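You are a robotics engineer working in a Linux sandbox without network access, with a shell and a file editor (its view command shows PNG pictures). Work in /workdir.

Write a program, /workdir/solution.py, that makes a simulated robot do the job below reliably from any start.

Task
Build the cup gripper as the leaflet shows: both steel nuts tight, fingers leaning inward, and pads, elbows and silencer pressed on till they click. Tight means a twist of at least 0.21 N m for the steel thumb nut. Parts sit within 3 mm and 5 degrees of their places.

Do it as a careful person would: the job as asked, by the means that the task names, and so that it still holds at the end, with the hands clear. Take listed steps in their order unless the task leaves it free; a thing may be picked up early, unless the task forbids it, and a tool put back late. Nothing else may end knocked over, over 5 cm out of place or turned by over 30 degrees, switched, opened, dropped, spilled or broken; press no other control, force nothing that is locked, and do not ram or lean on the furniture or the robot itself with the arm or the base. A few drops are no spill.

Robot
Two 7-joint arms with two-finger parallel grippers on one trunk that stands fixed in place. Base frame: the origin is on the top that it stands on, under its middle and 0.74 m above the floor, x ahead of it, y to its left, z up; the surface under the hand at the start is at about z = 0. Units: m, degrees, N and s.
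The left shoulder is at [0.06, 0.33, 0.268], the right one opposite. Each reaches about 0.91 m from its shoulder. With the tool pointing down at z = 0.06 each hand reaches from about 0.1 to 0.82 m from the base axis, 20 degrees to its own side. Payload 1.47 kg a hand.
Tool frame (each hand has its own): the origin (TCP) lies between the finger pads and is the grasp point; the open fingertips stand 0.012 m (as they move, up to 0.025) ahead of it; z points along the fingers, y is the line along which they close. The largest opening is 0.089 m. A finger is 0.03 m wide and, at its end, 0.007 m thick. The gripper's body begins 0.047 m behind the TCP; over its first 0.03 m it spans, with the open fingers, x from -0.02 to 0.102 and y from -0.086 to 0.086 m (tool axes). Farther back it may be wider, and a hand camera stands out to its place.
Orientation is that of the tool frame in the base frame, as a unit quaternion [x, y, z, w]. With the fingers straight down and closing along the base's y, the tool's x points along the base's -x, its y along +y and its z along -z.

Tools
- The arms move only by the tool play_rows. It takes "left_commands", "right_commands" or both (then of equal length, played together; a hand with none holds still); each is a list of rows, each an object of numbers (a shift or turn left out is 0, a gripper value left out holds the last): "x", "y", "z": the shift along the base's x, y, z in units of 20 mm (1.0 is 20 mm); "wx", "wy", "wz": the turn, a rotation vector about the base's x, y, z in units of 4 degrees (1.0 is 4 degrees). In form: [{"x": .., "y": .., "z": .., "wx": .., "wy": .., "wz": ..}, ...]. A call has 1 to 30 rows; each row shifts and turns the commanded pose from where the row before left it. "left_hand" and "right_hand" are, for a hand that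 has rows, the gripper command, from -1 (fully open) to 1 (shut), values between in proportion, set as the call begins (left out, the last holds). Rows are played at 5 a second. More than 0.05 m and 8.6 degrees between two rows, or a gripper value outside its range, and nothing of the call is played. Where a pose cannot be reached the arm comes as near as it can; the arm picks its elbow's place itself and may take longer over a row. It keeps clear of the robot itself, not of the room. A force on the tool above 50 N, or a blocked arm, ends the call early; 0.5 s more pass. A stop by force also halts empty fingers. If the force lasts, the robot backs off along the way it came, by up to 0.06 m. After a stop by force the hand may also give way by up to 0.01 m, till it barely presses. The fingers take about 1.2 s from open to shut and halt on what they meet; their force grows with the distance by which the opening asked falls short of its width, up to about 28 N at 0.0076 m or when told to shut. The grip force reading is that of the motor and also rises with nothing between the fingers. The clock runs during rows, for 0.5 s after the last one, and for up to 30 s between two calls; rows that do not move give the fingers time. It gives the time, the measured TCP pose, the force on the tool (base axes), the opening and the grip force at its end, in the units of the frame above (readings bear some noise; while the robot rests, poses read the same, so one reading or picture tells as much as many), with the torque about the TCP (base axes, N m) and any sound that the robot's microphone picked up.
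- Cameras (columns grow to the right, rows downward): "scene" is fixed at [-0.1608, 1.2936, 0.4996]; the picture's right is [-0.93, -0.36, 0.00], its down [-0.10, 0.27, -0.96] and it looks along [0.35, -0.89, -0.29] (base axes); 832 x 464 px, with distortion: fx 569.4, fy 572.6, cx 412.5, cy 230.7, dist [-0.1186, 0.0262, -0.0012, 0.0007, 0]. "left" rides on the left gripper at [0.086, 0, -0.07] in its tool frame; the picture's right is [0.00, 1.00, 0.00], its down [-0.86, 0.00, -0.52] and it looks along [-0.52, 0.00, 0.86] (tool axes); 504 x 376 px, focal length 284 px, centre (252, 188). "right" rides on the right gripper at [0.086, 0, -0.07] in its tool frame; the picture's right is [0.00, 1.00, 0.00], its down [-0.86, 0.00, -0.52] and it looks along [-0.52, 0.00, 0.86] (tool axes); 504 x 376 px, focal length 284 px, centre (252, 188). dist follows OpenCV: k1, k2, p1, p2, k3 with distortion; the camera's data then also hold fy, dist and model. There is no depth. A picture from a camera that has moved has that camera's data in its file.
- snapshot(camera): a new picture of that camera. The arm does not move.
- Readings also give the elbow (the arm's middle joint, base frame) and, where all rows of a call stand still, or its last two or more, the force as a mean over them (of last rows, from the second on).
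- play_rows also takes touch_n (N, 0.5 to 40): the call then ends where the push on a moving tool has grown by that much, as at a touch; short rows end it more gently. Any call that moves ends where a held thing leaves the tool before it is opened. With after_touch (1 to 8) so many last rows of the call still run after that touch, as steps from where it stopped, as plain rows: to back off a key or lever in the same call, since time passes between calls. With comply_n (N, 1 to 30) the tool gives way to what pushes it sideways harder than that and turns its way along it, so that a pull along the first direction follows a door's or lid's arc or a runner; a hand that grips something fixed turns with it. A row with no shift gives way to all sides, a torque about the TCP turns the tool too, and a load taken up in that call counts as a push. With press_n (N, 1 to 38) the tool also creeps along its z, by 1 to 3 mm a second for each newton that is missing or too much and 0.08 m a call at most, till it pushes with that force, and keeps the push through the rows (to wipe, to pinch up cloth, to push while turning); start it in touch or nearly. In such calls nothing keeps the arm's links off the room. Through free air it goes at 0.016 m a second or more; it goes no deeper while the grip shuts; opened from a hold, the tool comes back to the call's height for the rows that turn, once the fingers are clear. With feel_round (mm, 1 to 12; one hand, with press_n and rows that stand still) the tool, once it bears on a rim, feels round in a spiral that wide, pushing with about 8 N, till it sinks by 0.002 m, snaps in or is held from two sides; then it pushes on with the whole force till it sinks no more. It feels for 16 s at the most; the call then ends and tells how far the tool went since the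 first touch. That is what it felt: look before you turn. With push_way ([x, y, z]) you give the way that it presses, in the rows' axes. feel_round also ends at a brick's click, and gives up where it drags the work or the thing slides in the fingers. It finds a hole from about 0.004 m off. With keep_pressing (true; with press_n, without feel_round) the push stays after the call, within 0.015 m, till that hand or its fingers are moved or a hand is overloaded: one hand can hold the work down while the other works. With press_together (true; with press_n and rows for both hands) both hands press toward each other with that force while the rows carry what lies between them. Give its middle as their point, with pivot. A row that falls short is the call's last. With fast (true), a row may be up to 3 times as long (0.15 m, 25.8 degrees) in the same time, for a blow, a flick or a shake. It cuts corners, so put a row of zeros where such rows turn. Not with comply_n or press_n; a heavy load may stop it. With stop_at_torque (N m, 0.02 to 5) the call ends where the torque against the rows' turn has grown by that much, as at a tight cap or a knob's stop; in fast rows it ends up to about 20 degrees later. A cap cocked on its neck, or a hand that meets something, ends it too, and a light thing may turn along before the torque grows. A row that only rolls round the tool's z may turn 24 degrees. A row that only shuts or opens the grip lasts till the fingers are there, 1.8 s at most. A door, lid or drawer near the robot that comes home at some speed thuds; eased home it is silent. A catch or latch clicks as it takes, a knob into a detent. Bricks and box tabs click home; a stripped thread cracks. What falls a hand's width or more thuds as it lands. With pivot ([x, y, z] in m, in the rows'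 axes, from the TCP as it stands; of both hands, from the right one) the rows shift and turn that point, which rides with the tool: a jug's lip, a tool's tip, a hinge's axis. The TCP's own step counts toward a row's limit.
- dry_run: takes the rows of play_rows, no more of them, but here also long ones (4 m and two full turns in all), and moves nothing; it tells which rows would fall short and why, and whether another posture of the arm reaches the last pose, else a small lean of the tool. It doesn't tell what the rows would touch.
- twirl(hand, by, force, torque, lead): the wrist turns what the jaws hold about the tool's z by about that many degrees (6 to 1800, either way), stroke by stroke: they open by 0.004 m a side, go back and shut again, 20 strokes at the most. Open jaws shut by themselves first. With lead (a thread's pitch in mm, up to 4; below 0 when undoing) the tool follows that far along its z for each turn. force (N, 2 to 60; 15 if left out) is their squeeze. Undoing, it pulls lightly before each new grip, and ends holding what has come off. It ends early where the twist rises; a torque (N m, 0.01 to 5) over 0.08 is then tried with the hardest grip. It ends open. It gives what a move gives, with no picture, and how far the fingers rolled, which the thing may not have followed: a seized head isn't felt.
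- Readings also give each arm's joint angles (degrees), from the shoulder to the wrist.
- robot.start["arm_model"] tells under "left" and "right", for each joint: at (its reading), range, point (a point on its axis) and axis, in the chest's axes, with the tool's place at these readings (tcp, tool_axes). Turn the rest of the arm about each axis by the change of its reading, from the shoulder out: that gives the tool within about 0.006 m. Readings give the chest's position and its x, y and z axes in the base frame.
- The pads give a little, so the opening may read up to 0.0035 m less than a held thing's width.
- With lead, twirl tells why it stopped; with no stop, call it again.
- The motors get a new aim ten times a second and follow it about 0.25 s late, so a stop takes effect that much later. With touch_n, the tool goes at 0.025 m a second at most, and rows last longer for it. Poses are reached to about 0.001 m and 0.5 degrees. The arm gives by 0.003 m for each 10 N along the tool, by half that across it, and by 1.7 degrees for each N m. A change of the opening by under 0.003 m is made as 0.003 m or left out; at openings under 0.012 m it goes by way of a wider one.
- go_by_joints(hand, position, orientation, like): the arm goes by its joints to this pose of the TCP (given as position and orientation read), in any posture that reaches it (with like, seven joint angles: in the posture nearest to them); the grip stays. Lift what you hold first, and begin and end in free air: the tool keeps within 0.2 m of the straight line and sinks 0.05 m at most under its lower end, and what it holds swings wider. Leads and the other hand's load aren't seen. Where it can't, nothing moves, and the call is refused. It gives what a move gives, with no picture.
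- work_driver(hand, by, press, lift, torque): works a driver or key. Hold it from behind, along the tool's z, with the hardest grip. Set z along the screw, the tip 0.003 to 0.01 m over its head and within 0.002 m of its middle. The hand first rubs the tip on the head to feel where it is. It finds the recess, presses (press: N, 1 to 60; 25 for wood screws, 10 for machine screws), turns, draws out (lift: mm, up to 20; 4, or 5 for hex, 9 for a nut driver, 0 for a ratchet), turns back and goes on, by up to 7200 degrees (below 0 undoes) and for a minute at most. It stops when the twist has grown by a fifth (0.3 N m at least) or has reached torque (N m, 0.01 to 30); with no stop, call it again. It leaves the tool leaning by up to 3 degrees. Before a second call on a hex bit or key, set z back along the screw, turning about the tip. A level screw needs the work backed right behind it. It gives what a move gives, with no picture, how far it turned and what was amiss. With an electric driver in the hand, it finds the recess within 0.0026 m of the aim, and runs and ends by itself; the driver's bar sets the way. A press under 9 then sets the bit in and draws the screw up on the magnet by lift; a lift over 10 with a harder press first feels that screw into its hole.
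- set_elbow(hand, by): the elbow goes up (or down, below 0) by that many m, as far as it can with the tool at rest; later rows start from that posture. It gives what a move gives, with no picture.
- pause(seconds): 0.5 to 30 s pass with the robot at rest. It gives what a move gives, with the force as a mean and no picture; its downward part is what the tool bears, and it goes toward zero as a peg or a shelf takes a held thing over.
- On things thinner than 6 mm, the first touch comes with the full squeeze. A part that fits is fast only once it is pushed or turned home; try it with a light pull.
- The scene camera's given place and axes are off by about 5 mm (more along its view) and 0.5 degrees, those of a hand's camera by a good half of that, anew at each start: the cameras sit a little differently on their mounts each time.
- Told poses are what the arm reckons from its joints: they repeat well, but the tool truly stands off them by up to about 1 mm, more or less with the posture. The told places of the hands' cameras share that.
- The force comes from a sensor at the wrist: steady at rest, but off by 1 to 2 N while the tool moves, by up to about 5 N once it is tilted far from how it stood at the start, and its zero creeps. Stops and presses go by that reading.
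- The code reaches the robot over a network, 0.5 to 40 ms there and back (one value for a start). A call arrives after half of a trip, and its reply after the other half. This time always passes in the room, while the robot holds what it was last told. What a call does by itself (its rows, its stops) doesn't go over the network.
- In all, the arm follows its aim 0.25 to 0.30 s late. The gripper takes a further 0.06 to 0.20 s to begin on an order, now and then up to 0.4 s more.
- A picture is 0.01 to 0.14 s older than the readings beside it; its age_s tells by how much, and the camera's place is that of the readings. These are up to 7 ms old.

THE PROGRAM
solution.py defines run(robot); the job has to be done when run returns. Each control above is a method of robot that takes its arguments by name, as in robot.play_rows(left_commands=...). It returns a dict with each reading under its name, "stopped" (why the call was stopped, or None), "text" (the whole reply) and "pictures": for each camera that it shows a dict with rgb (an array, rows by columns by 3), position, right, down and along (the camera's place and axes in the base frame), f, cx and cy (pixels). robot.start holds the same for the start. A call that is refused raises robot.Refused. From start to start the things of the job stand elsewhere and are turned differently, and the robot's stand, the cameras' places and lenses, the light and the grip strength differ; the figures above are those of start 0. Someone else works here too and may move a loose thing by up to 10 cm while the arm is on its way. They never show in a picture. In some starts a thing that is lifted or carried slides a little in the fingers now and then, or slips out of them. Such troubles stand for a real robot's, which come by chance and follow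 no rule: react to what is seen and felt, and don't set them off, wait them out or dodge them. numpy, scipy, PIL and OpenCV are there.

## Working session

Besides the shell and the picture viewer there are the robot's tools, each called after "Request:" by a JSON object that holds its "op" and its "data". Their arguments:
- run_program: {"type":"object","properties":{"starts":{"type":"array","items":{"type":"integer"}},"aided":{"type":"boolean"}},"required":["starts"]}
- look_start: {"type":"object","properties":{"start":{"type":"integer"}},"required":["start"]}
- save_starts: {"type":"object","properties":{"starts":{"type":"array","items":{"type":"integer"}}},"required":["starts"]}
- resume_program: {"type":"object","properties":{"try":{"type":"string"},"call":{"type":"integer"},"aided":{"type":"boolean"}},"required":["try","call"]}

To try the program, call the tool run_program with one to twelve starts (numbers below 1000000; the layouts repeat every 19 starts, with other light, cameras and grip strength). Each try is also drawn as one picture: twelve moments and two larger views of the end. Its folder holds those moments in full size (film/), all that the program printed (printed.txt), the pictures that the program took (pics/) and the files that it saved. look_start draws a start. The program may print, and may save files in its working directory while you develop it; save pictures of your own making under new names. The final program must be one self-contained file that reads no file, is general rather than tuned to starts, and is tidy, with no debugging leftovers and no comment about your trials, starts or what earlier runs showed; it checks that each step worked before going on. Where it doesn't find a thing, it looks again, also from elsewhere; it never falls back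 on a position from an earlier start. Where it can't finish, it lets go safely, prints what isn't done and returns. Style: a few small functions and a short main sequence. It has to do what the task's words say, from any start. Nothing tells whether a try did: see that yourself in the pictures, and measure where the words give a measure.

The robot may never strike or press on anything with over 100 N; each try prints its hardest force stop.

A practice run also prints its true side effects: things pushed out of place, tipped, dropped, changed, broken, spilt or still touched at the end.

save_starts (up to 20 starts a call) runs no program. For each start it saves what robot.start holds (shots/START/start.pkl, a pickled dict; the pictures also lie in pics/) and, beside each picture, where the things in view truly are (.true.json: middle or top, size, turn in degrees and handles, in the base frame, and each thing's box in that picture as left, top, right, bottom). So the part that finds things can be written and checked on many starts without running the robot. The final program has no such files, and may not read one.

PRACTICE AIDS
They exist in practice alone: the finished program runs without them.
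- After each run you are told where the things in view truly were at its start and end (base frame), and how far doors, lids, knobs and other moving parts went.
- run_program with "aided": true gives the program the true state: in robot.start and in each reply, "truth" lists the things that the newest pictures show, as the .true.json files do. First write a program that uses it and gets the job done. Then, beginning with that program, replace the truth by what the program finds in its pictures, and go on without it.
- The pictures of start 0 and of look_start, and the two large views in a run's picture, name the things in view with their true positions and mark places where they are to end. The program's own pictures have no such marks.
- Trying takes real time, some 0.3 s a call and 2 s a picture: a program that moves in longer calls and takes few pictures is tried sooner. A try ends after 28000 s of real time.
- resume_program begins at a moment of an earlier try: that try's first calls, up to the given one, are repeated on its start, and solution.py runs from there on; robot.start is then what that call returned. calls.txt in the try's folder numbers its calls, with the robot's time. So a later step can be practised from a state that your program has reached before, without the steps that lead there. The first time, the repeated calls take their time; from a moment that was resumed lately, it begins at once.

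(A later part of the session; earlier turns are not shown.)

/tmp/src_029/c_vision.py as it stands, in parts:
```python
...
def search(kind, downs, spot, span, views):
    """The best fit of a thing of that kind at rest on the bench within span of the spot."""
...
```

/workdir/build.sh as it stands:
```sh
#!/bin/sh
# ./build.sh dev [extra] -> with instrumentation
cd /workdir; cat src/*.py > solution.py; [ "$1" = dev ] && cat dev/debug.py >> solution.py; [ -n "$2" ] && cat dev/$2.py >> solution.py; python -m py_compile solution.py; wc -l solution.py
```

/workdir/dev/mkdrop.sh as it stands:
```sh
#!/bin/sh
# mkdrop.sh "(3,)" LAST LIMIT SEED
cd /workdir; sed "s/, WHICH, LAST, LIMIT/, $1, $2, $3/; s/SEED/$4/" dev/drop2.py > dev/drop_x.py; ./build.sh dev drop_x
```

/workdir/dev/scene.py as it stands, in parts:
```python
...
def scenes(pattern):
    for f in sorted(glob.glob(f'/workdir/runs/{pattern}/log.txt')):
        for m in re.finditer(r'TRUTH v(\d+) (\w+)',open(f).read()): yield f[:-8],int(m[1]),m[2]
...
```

Request:
{"op": "run_program", "data": {"starts": [61,62,64,77,78,92,94,96], "aided": true}}

```text
start 61: the program ran to its end; ended at 848 s after 413 calls; force stops 0; side effects: none; picture: runs/032_start61/film.png
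truly, at the start (base frame, m): wedge piston middle [0.171, 0.15, 0.024], turned -78.0 degrees; sliding jaw middle [0.267, 0.039, 0.021], turned -5.0 degrees; cup finger middle [0.379, -0.029, 0.038], turned -157.0 degrees; sliding jaw middle [0.131, -0.053, 0.021], turned 67.0 degrees; cup finger middle [0.344, 0.036, 0.038], turned -175.0 degrees; guide cover middle [0.437, 0.128, 0.006], turned -95.0 degrees; finger pad middle [0.221, -0.142, 0.013], turned -94.0 degrees; steel thumb nut middle [0.299, -0.118, 0.011], turned 108.0 degrees; air elbow middle [0.362, 0.272, 0.007], turned 78.0 degrees; steel thumb nut middle [0.44, -0.158, 0.011], turned 22.0 degrees; air elbow middle [0.481, 0.378, 0.007], turned -153.0 degrees; air silencer middle [0.179, 0.334, 0.01], turned 30.0 degrees; cavity half middle [0.437, 0.586, 0.044], turned -90.0 degrees; cavity half middle [0.342, 0.586, 0.044], turned -90.0 degrees; cavity half middle [0.437, 0.662, 0.044], turned 90.0 degrees; cavity half middle [0.342, 0.662, 0.044], turned 90.0 degrees
truly, at the end (base frame, m): wedge piston middle [0.307, 0.185, 0.03], turned -17.0 degrees; sliding jaw middle [0.414, 0.124, 0.025], turned -131.0 degrees; cup finger middle [0.379, -0.029, 0.038], turned -157.0 degrees; sliding jaw middle [0.307, 0.144, 0.045], turned -90.0 degrees; cup finger middle [0.344, 0.036, 0.038], turned -175.0 degrees; guide cover middle [0.439, 0.128, 0.006], turned -95.0 degrees; finger pad middle [0.221, -0.142, 0.013], turned -94.0 degrees; finger pad middle [0.117, 0.181, 0.013], turned 152.0 degrees; steel thumb nut middle [0.299, -0.118, 0.011], turned 108.0 degrees; air elbow middle [0.362, 0.272, 0.007], turned 78.0 degrees; steel thumb nut middle [0.44, -0.158, 0.011], turned 22.0 degrees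; air elbow middle [0.481, 0.378, 0.007], turned -153.0 degrees; air silencer middle [0.179, 0.334, 0.01], turned 30.0 degrees; cavity half middle [0.342, 0.586, 0.044], turned -90.0 degrees; cavity half middle [0.342, 0.662, 0.044], turned 90.0 degrees; cavity half middle [0.437, 0.586, 0.044], turned -90.0 degrees
right jaw: forced drop
left jaw: forced drop
left jaw: the jaw is not where it was
Not done: cover, right nut, left nut, silencer, right elbow, left elbow, right finger, left finger, right pad, left pad

start 62: the program ran to its end; ended at 783 s after 381 calls; force stops 0; side effects: none; picture: runs/032_start62/film.png
truly, at the start (base frame, m): wedge piston middle [0.254, 0.405, 0.024], turned -176.0 degrees; sliding jaw middle [0.268, -0.069, 0.021], turned 158.0 degrees; cup finger middle [0.169, 0.137, 0.038], turned 82.0 degrees; sliding jaw middle [0.381, 0.051, 0.021], turned -95.0 degrees; cup finger middle [0.1, 0.099, 0.038], turned 29.0 degrees; guide cover middle [0.454, 0.042, 0.006], turned 87.0 degrees; finger pad middle [0.26, -0.228, 0.013], turned -103.0 degrees; finger pad middle [0.333, -0.13, 0.013], turned 123.0 degrees; steel thumb nut middle [0.105, -0.085, 0.011], turned 144.0 degrees; air elbow middle [0.226, 0.331, 0.007], turned 106.0 degrees; steel thumb nut middle [0.142, -0.199, 0.011], turned -176.0 degrees; air elbow middle [0.27, 0.257, 0.007], turned 72.0 degrees; air silencer middle [0.307, 0.345, 0.01], turned 110.0 degrees; cavity half middle [0.437, 0.487, 0.044], turned -90.0 degrees; cavity half middle [0.342, 0.487, 0.044], turned -90.0 degrees; cavity half middle [0.437, 0.562, 0.044], turned 90.0 degrees
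truly, at the end (base frame, m): wedge piston middle [0.307, 0.085, 0.03], turned 37.0 degrees; sliding jaw middle [0.307, 0.046, 0.045], turned -90.0 degrees; cup finger middle [0.169, 0.137, 0.038], turned 82.0 degrees; sliding jaw middle [0.307, 0.126, 0.045], turned 90.0 degrees; cup finger middle [0.1, 0.099, 0.038], turned 29.0 degrees; guide cover middle [0.454, 0.042, 0.006], turned 87.0 degrees; finger pad middle [0.26, -0.228, 0.013], turned -103.0 degrees; finger pad middle [0.333, -0.13, 0.013], turned 123.0 degrees; steel thumb nut middle [0.105, -0.085, 0.011], turned 144.0 degrees; air elbow middle [0.226, 0.331, 0.007], turned 106.0 degrees; steel thumb nut middle [0.142, -0.199, 0.011], turned -176.0 degrees; air elbow middle [0.27, 0.257, 0.007], turned 72.0 degrees; air silencer middle [0.307, 0.345, 0.01], turned 110.0 degrees; cavity half middle [0.342, 0.562, 0.044], turned 90.0 degrees; guide bush middle [0.407, 0.675, 0.05], turned -90.0 degrees; core pin middle [0.407, 0.725, 0.072], turned -90.0 degrees
right jaw: forced drop
left jaw: stopped in row 29 (left hand): the held thing left the tool; the commanded pose is now the measured one
left jaw: forced drop
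Not done: cover, right nut, left nut, silencer, right elbow, left elbow, right finger, left finger, right pad, left pad

start 64: the program ran to its end; ended at 692 s after 338 calls; force stops 0; side effects: none; picture: runs/032_start64/film.png
truly, at the start (base frame, m): wedge piston middle [0.255, 0.111, 0.024], turned -114.0 degrees; sliding jaw middle [0.156, -0.166, 0.021], turned 43.0 degrees; cup finger middle [0.337, -0.364, 0.038], turned 2.0 degrees; sliding jaw middle [0.179, -0.29, 0.021], turned 2.0 degrees; cup finger middle [0.277, -0.32, 0.038], turned -17.0 degrees; guide cover middle [0.426, -0.151, 0.006], turned -89.0 degrees; finger pad middle [0.246, -0.266, 0.013], turned -80.0 degrees; finger pad middle [0.226, -0.432, 0.013], turned -5.0 degrees; steel thumb nut middle [0.442, -0.418, 0.011], turned 92.0 degrees; air elbow middle [0.406, 0.094, 0.007], turned -168.0 degrees; steel thumb nut middle [0.306, -0.457, 0.011], turned 52.0 degrees; air elbow middle [0.193, -0.014, 0.007], turned -161.0 degrees; cavity half middle [0.342, 0.287, 0.044], turned -90.0 degrees; cavity half middle [0.437, 0.287, 0.044], turned -90.0 degrees; cavity half middle [0.342, 0.362, 0.044], turned 90.0 degrees; cavity half middle [0.437, 0.362, 0.044], turned 90.0 degrees
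truly, at the end (base frame, m): wedge piston middle [0.307, -0.115, 0.03], turned -129.0 degrees; sliding jaw middle [0.279, -0.161, 0.057], turned -17.0 degrees; cup finger middle [0.337, -0.364, 0.038], turned 2.0 degrees; sliding jaw middle [0.307, -0.074, 0.045], turned 90.0 degrees; cup finger middle [0.277, -0.32, 0.038], turned -17.0 degrees; guide cover middle [0.426, -0.151, 0.006], turned -89.0 degrees; finger pad middle [0.246, -0.266, 0.013], turned -80.0 degrees; finger pad middle [0.226, -0.432, 0.013], turned -5.0 degrees; steel thumb nut middle [0.442, -0.418, 0.011], turned 92.0 degrees; air elbow middle [0.406, 0.094, 0.007], turned -168.0 degrees; steel thumb nut middle [0.306, -0.457, 0.011], turned 52.0 degrees; air elbow middle [0.121, -0.02, 0.007], turned -176.0 degrees; air silencer middle [0.132, 0.189, 0.01], turned -126.0 degrees; core pin middle [0.407, 0.575, 0.072], turned -90.0 degrees; core pin middle [0.407, 0.525, 0.072], turned -90.0 degrees; mould base middle [0.282, 0.55, 0.082], turned -90.0 degrees
right jaw: forced drop
left jaw: forced drop
Not done: cover, right nut, left nut, silencer, right elbow, left elbow, right finger, left finger, right pad, left pad

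start 77: the program ran to its end; ended at 1026 s after 459 calls; force stops 0; side effects: none; picture: runs/032_start77/film.png
truly, at the start (base frame, m): wedge piston middle [0.149, 0.175, 0.024], turned 129.0 degrees; sliding jaw middle [0.218, 0.325, 0.021], turned 68.0 degrees; cup finger middle [0.436, -0.086, 0.038], turned 178.0 degrees; sliding jaw middle [0.246, -0.097, 0.021], turned -54.0 degrees; cup finger middle [0.301, -0.275, 0.038], turned -4.0 degrees; guide cover middle [0.399, 0.071, 0.006], turned 79.0 degrees; finger pad middle [0.199, -0.202, 0.013], turned 102.0 degrees; finger pad middle [0.086, 0.05, 0.013], turned -64.0 degrees; steel thumb nut middle [0.132, 0.063, 0.011], turned -178.0 degrees; air elbow middle [0.295, 0.288, 0.007], turned -176.0 degrees; steel thumb nut middle [0.353, -0.164, 0.011], turned 55.0 degrees; air elbow middle [0.418, 0.307, 0.007], turned -87.0 degrees; air silencer middle [0.366, 0.335, 0.01], turned -43.0 degrees; cavity half middle [0.437, 0.536, 0.044], turned -90.0 degrees; cavity half middle [0.342, 0.536, 0.044], turned -90.0 degrees; cavity half middle [0.437, 0.612, 0.044], turned 90.0 degrees
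truly, at the end (base frame, m): wedge piston middle [0.307, 0.135, 0.03], turned 160.0 degrees; sliding jaw middle [0.307, 0.093, 0.045], turned -90.0 degrees; cup finger middle [0.436, -0.086, 0.038], turned 178.0 degrees; sliding jaw middle [0.39, -0.021, 0.025], turned -163.0 degrees; cup finger middle [0.301, -0.275, 0.038], turned -4.0 degrees; guide cover middle [0.399, 0.071, 0.006], turned 79.0 degrees; finger pad middle [0.199, -0.202, 0.013], turned 102.0 degrees; finger pad middle [0.086, 0.05, 0.013], turned -64.0 degrees; steel thumb nut middle [0.132, 0.063, 0.011], turned -178.0 degrees; air elbow middle [0.295, 0.288, 0.007], turned -176.0 degrees; steel thumb nut middle [0.353, -0.164, 0.011], turned 55.0 degrees; air elbow middle [0.418, 0.307, 0.007], turned -87.0 degrees; air silencer middle [0.366, 0.335, 0.01], turned -43.0 degrees; cavity half middle [0.342, 0.612, 0.044], turned 90.0 degrees; cavity half middle [0.342, 0.536, 0.044], turned -90.0 degrees; sprue bush middle [0.252, 0.625, 0.015], turned -90.0 degrees
piston: the piston is not where it was
right jaw: forced drop
left jaw: no arm can carry the jaw
left jaw: no arm can carry the jaw
left jaw: no arm can carry the jaw
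Not done: cover, right nut, left nut, silencer, right elbow, left elbow, right finger, left finger, right pad, left pad

start 78: the program ran to its end; ended at 673 s after 355 calls; force stops 0; side effects: none; picture: runs/032_start78/film.png
truly, at the start (base frame, m): wedge piston middle [0.317, -0.025, 0.024], turned 110.0 degrees; sliding jaw middle [0.319, -0.76, 0.021], turned -14.0 degrees; cup finger middle [0.44, -0.57, 0.038], turned 93.0 degrees; sliding jaw middle [0.103, -0.55, 0.021], turned -139.0 degrees; cup finger middle [0.243, -0.573, 0.038], turned 72.0 degrees; guide cover middle [0.406, -0.255, 0.006], turned -80.0 degrees; finger pad middle [0.138, -0.671, 0.013], turned -157.0 degrees; finger pad middle [0.376, -0.626, 0.013], turned 67.0 degrees; steel thumb nut middle [0.189, -0.289, 0.011], turned -146.0 degrees; air elbow middle [0.117, -0.195, 0.007], turned -42.0 degrees; steel thumb nut middle [0.13, -0.479, 0.011], turned 18.0 degrees; air elbow middle [0.456, -0.085, 0.007], turned -97.0 degrees; air silencer middle [0.183, -0.132, 0.01], turned 100.0 degrees; cavity half middle [0.437, 0.086, 0.044], turned -90.0 degrees; cavity half middle [0.342, 0.086, 0.044], turned -90.0 degrees; cavity half middle [0.437, 0.162, 0.044], turned 90.0 degrees
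truly, at the end (base frame, m): wedge piston middle [0.307, -0.315, 0.03], turned 35.0 degrees; sliding jaw middle [0.307, -0.355, 0.045], turned -90.0 degrees; cup finger middle [0.44, -0.57, 0.038], turned 93.0 degrees; sliding jaw middle [0.307, -0.274, 0.045], turned 90.0 degrees; cup finger middle [0.243, -0.573, 0.038], turned 72.0 degrees; guide cover middle [0.406, -0.255, 0.006], turned -80.0 degrees; finger pad middle [0.138, -0.671, 0.013], turned -157.0 degrees; finger pad middle [0.376, -0.626, 0.013], turned 67.0 degrees; steel thumb nut middle [0.189, -0.289, 0.011], turned -146.0 degrees; air elbow middle [0.117, -0.195, 0.007], turned -42.0 degrees; steel thumb nut middle [0.13, -0.479, 0.011], turned 18.0 degrees; air elbow middle [0.456, -0.085, 0.007], turned -97.0 degrees; air silencer middle [0.183, -0.132, 0.01], turned 100.0 degrees; core pin middle [0.407, 0.375, 0.072], turned -90.0 degrees; core pin middle [0.407, 0.325, 0.072], turned -90.0 degrees; mould base middle [0.282, 0.35, 0.082], turned -90.0 degrees
right jaw: forced drop
left jaw: forced drop
Not done: cover, right nut, left nut, silencer, right elbow, left elbow, right finger, left finger, right pad, left pad

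start 92: the program ran to its end; ended at 772 s after 395 calls; force stops 0; side effects: none; picture: runs/032_start92/film.png
truly, at the start (base frame, m): wedge piston middle [0.187, 0.278, 0.024], turned 150.0 degrees; sliding jaw middle [0.106, 0.067, 0.021], turned -69.0 degrees; cup finger middle [0.341, -0.059, 0.038], turned -133.0 degrees; sliding jaw middle [0.103, -0.046, 0.021], turned -4.0 degrees; cup finger middle [0.253, -0.308, 0.038], turned -108.0 degrees; guide cover middle [0.392, 0.118, 0.006], turned -98.0 degrees; finger pad middle [0.336, -0.28, 0.013], turned 125.0 degrees; finger pad middle [0.555, -0.299, 0.013], turned -178.0 degrees; steel thumb nut middle [0.157, -0.208, 0.011], turned 176.0 degrees; air elbow middle [0.301, 0.287, 0.007], turned 162.0 degrees; steel thumb nut middle [0.225, -0.412, 0.011], turned 6.0 degrees; air elbow middle [0.153, 0.159, 0.007], turned 107.0 degrees; air silencer middle [0.084, 0.216, 0.01], turned 67.0 degrees; gripper leaflet middle [0.565, 0.035, 0.133], turned -90.0 degrees; cavity half middle [0.387, 0.436, 0.044], turned -90.0 degrees; cavity half middle [0.292, 0.436, 0.044], turned -90.0 degrees
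truly, at the end (base frame, m): wedge piston middle [0.257, 0.035, 0.03], turned -148.0 degrees; sliding jaw middle [0.329, 0.002, 0.013], turned 153.0 degrees; cup finger middle [0.341, -0.059, 0.038], turned -133.0 degrees; sliding jaw middle [0.257, -0.006, 0.045], turned -90.0 degrees; cup finger middle [0.253, -0.308, 0.038], turned -108.0 degrees; guide cover middle [0.392, 0.118, 0.006], turned -98.0 degrees; finger pad middle [0.336, -0.28, 0.013], turned 125.0 degrees; finger pad middle [0.555, -0.299, 0.013], turned -178.0 degrees; steel thumb nut middle [0.157, -0.208, 0.011], turned 176.0 degrees; air elbow middle [0.301, 0.287, 0.007], turned 162.0 degrees; steel thumb nut middle [0.225, -0.412, 0.011], turned 6.0 degrees; air elbow middle [0.153, 0.159, 0.007], turned 107.0 degrees; air silencer middle [0.084, 0.216, 0.01], turned 67.0 degrees; core pin middle [0.357, 0.675, 0.072], turned -90.0 degrees; guide bush middle [0.357, 0.625, 0.05], turned -90.0 degrees; core pin middle [0.357, 0.725, 0.072], turned -90.0 degrees
right jaw: forced drop
left jaw: forced drop
left jaw: the fingers met something on the way down to the jaw
Not done: cover, right nut, left nut, silencer, right elbow, left elbow, right finger, left finger, right pad, left pad

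start 94: the program ran to its end; ended at 597 s after 289 calls; force stops 0; side effects: none; picture: runs/032_start94/film.png
truly, at the start (base frame, m): wedge piston middle [0.309, 0.317, 0.024], turned 97.0 degrees; sliding jaw middle [0.215, -0.284, 0.021], turned -60.0 degrees; cup finger middle [0.297, -0.375, 0.038], turned 40.0 degrees; sliding jaw middle [0.237, -0.143, 0.021], turned -43.0 degrees; cup finger middle [0.38, -0.193, 0.038], turned 32.0 degrees; guide cover middle [0.407, 0.0, 0.006], turned -83.0 degrees; finger pad middle [0.285, -0.219, 0.013], turned 111.0 degrees; finger pad middle [0.343, -0.267, 0.013], turned 166.0 degrees; steel thumb nut middle [0.158, -0.117, 0.011], turned 7.0 degrees; air elbow middle [0.128, 0.056, 0.007], turned 12.0 degrees; steel thumb nut middle [0.449, -0.227, 0.011], turned -54.0 degrees; air elbow middle [0.165, 0.111, 0.007], turned 128.0 degrees; air silencer middle [0.41, 0.158, 0.01], turned 57.0 degrees; gripper leaflet middle [0.586, 0.096, 0.133], turned -87.0 degrees; cavity half middle [0.437, 0.437, 0.044], turned -90.0 degrees; cavity half middle [0.342, 0.437, 0.044], turned -90.0 degrees
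truly, at the end (base frame, m): wedge piston middle [0.307, 0.035, 0.03], turned 97.0 degrees; sliding jaw middle [0.358, 0.008, 0.021], turned 97.0 degrees; cup finger middle [0.297, -0.375, 0.038], turned 40.0 degrees; sliding jaw middle [0.307, -0.006, 0.045], turned -90.0 degrees; cup finger middle [0.38, -0.193, 0.038], turned 32.0 degrees; guide cover middle [0.41, 0.0, 0.006], turned -84.0 degrees; finger pad middle [0.285, -0.219, 0.013], turned 111.0 degrees; finger pad middle [0.343, -0.267, 0.013], turned 166.0 degrees; steel thumb nut middle [0.158, -0.117, 0.011], turned 7.0 degrees; air elbow middle [0.128, 0.056, 0.007], turned 12.0 degrees; steel thumb nut middle [0.449, -0.227, 0.011], turned -54.0 degrees; air elbow middle [0.165, 0.111, 0.007], turned 128.0 degrees; air silencer middle [0.41, 0.158, 0.01], turned 57.0 degrees; core pin middle [0.407, 0.675, 0.072], turned -90.0 degrees; guide bush middle [0.407, 0.625, 0.05], turned -90.0 degrees; cavity half middle [0.342, 0.512, 0.044], turned 90.0 degrees
right jaw: forced drop
left jaw: forced drop
left jaw: the fingers met something on the way down to the jaw
Not done: cover, right nut, left nut, silencer, right elbow, left elbow, right finger, left finger, right pad, left pad

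start 96: the program ran to its end; ended at 750 s after 350 calls; force stops 0; side effects: none; picture: runs/032_start96/film.png
truly, at the start (base frame, m): wedge piston middle [0.149, 0.175, 0.024], turned 129.0 degrees; sliding jaw middle [0.218, 0.325, 0.021], turned 68.0 degrees; cup finger middle [0.436, -0.086, 0.038], turned 178.0 degrees; sliding jaw middle [0.246, -0.097, 0.021], turned -54.0 degrees; cup finger middle [0.301, -0.275, 0.038], turned -4.0 degrees; guide cover middle [0.399, 0.071, 0.006], turned 79.0 degrees; finger pad middle [0.199, -0.202, 0.013], turned 102.0 degrees; steel thumb nut middle [0.132, 0.063, 0.011], turned -178.0 degrees; air elbow middle [0.295, 0.288, 0.007], turned -176.0 degrees; steel thumb nut middle [0.353, -0.164, 0.011], turned 55.0 degrees; air elbow middle [0.418, 0.307, 0.007], turned -87.0 degrees; air silencer middle [0.366, 0.335, 0.01], turned -43.0 degrees; gripper leaflet middle [0.586, 0.154, 0.133], turned -87.0 degrees; cavity half middle [0.342, 0.536, 0.044], turned -90.0 degrees; cavity half middle [0.437, 0.536, 0.044], turned -90.0 degrees; gripper housing middle [0.288, 0.135, 0.032], turned -90.0 degrees
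truly, at the end (base frame, m): wedge piston middle [0.307, 0.135, 0.03], turned 130.0 degrees; sliding jaw middle [0.304, 0.176, 0.05], turned 90.0 degrees; cup finger middle [0.436, -0.086, 0.038], turned 178.0 degrees; sliding jaw middle [0.307, 0.095, 0.045], turned -90.0 degrees; cup finger middle [0.301, -0.275, 0.038], turned -4.0 degrees; guide cover middle [0.399, 0.071, 0.006], turned 79.0 degrees; finger pad middle [0.199, -0.202, 0.013], turned 102.0 degrees; steel thumb nut middle [0.132, 0.063, 0.011], turned -178.0 degrees; air elbow middle [0.295, 0.288, 0.007], turned -176.0 degrees; steel thumb nut middle [0.353, -0.164, 0.011], turned 55.0 degrees; air elbow middle [0.418, 0.307, 0.007], turned -87.0 degrees; air silencer middle [0.366, 0.335, 0.01], turned -43.0 degrees; cavity half middle [0.342, 0.612, 0.044], turned 90.0 degrees; cavity half middle [0.342, 0.536, 0.044], turned -90.0 degrees; sprue bush middle [0.252, 0.625, 0.015], turned -90.0 degrees; cavity half middle [0.437, 0.612, 0.044], turned 90.0 degrees
right jaw: forced drop
left jaw: forced drop
left jaw: the jaw is not where it was
Not done: cover, right nut, left nut, silencer, right elbow, left elbow, right finger, left finger, right pad, left pad
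```

```bash
cd /workdir && dev/mkdrop.sh "(4,5,6,7,8,9,10,11,12)" 12 1 3; grep -hE "TRUTH|RESULT (right|left) jaw" runs/032_start*/log.txt | cut -c1-200; python dev/scene.py '032_*'
```

```text
1645 solution.py
[ 325.4 c169] TRUTH v24 jaw [-108.8 -243.3   14.7] tilt 90 yaw -21.0 | [-175.8 -238.3   20.9] tilt 0 yaw 67.0
[ 434.2 c221] RESULT right jaw True
[ 697.0 c362] TRUTH v52 jaw [106.9 -61.3  24.7] tilt 103 yaw -131.0 | [ -0.  -41.2  44.9] tilt 0 yaw -90.0
[ 841.7 c409] RESULT left jaw False
[ 298.5 c155] TRUTH v26 jaw [ -39.1 -154.2   21. ] tilt 0 yaw 158.0 | [ 48.8 -35.1  21. ] tilt 0 yaw -98.0
[ 373.0 c185] RESULT right jaw True
[ 666.4 c327] TRUTH v68 jaw [ -0.3 -39.5  45.1] tilt 0 yaw -90.0 | [-70.4 -99.5  13.2] tilt 103 yaw 174.0
[ 770.3 c376] RESULT left jaw True
[ 309.9 c154] TRUTH v25 jaw [-27.9 -45.9  57.1] tilt 0 yaw -17.0 | [-128.  -174.8   21.2] tilt 0 yaw 2.0
[ 309.9 c154] RESULT right jaw False
[ 502.8 c251] TRUTH v45 jaw [-28.  -45.7  56.9] tilt 0 yaw -17.0 | [-97.   67.4  13.1] tilt 103 yaw -129.0
[ 677.9 c333] RESULT left jaw True
[ 441.5 c209] TRUTH v44 jaw [-89.3 189.6  20.6] tilt 0 yaw 68.0 | [  82.6 -156.5   23.9] tilt 103 yaw -163.0
[ 546.9 c262] RESULT right jaw True
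[1019.9 c455] RESULT left jaw False
[ 289.0 c150] TRUTH v25 jaw [  12.3 -444.7   21.3] tilt 0 yaw -14.0 | [ -74.4 -151.7   13. ] tilt 103 yaw 179.0
[ 352.6 c176] RESULT right jaw True
[ 552.5 c296] TRUTH v49 jaw [  0.6 -40.1  44.4] tilt 0 yaw -90.0 | [  42.4 -136.2   12.5] tilt 103 yaw 14.0
[ 663.5 c351] RESULT left jaw True
[ 358.4 c197] TRUTH v27 jaw [  -5.6 -249.3   12.6] tilt 103 yaw 42.0 | [-153.6  -81.3   20.6] tilt 0 yaw -4.0
[ 481.0 c251] RESULT right jaw True
[ 703.5 c375] TRUTH v52 jaw [ 73.3 -32.3  12.6] tilt 103 yaw 155.0 | [  0.3 -41.4  44.7] tilt 0 yaw -90.0
[ 766.2 c391] RESULT left jaw False
[ 286.3 c145] TRUTH v23 jaw [ -92.8 -318.8   20.8] tilt 0 yaw -60.0 | [ -41.8 -151.8   20.7] tilt 0 yaw -52.0
[ 355.0 c172] RESULT right jaw True
[ 528.0 c269] TRUTH v46 jaw [ 51.2 -25.1  24.9] tilt 29 yaw 92.0 | [ -0.7 -41.1  44.9] tilt 0 yaw -90.0
[ 590.5 c285] RESULT left jaw False
[ 345.0 c176] TRUTH v24 jaw [-89.5 189.8  20.9] tilt 0 yaw 68.0 | [-128.  -238.3   20.5] tilt 0 yaw -145.0
[ 416.2 c203] RESULT right jaw True
[ 596.8 c302] TRUTH v47 jaw [-2.9 40.7 50. ] tilt 10 yaw 90.0 | [  0.2 -40.2  44.9] tilt 0 yaw -90.0
[ 743.4 c346] RESULT left jaw False
```

View /tmp/scene.png

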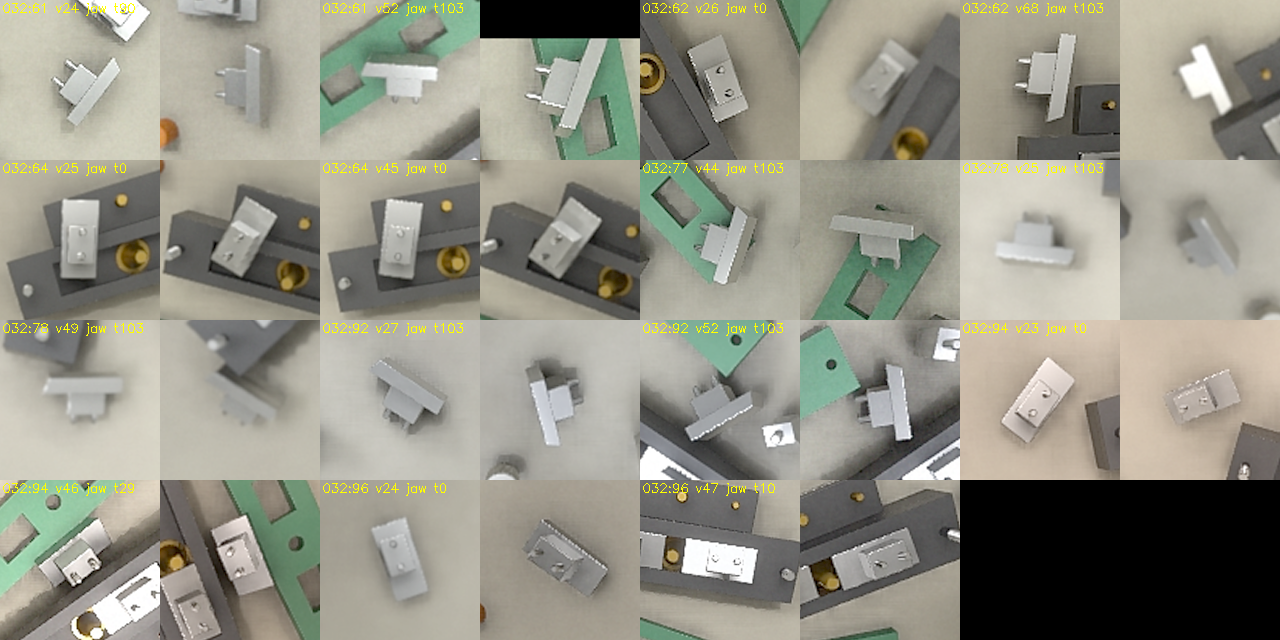

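```bash
cd /workdir
python - <<'E'
import cv2,numpy as np
a=[cv2.resize(cv2.imread(f'/workdir/runs/031_start52/v{n:03d}.jpg'),None,fx=0.6,fy=0.6,interpolation=cv2.INTER_AREA) for n in (85,87)]
cv2.imwrite('/tmp/a.png',np.hstack(a))
import glob,re,collections
C=collections.defaultdict(list);L=collections.defaultdict(list)
for f in sorted(glob.glob('runs/02[5-9]_start*/log.txt')):
    kind=None;first=False
    for l in open(f):
        if m:=re.search(r'confirm (\w+) True ([\d.]+)',l): C[m[1]].append(float(m[2])); kind=m[1]; first=True
        if (m:=re.search(r' load ([\d.]+)',l)) and first: L[kind].append(float(m[1])); first=False
for k in C: print(k,'confirm',np.quantile(C[k],[0,0.02,0.1,0.5]).round(2),'load',np.quantile(L[k],[0,0.03,0.1,0.5]).round(2))
E
```

```text
piston confirm [0.34 0.34 0.42 0.46] load [0.22 0.29 0.31 0.42]
jaw confirm [0.17 0.35 0.46 0.53] load [0.29 0.33 0.37 0.48]
cover confirm [0.57 0.72 0.78 0.82] load [0.53 0.54 0.56 0.62]
nut confirm [0.24 0.26 0.31 0.38] load [0.17 0.19 0.28 0.44]
silencer confirm [0.45 0.49 0.54 0.68] load [0.5  0.54 0.56 0.71]
elbow confirm [0.42 0.47 0.53 0.63] load [0.43 0.45 0.49 0.63]
finger confirm [0.4  0.41 0.51 0.59] load [0.36 0.41 0.44 0.55]
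pad confirm [0.25 0.31 0.35 0.42] load [0.22 0.29 0.33 0.45]
```

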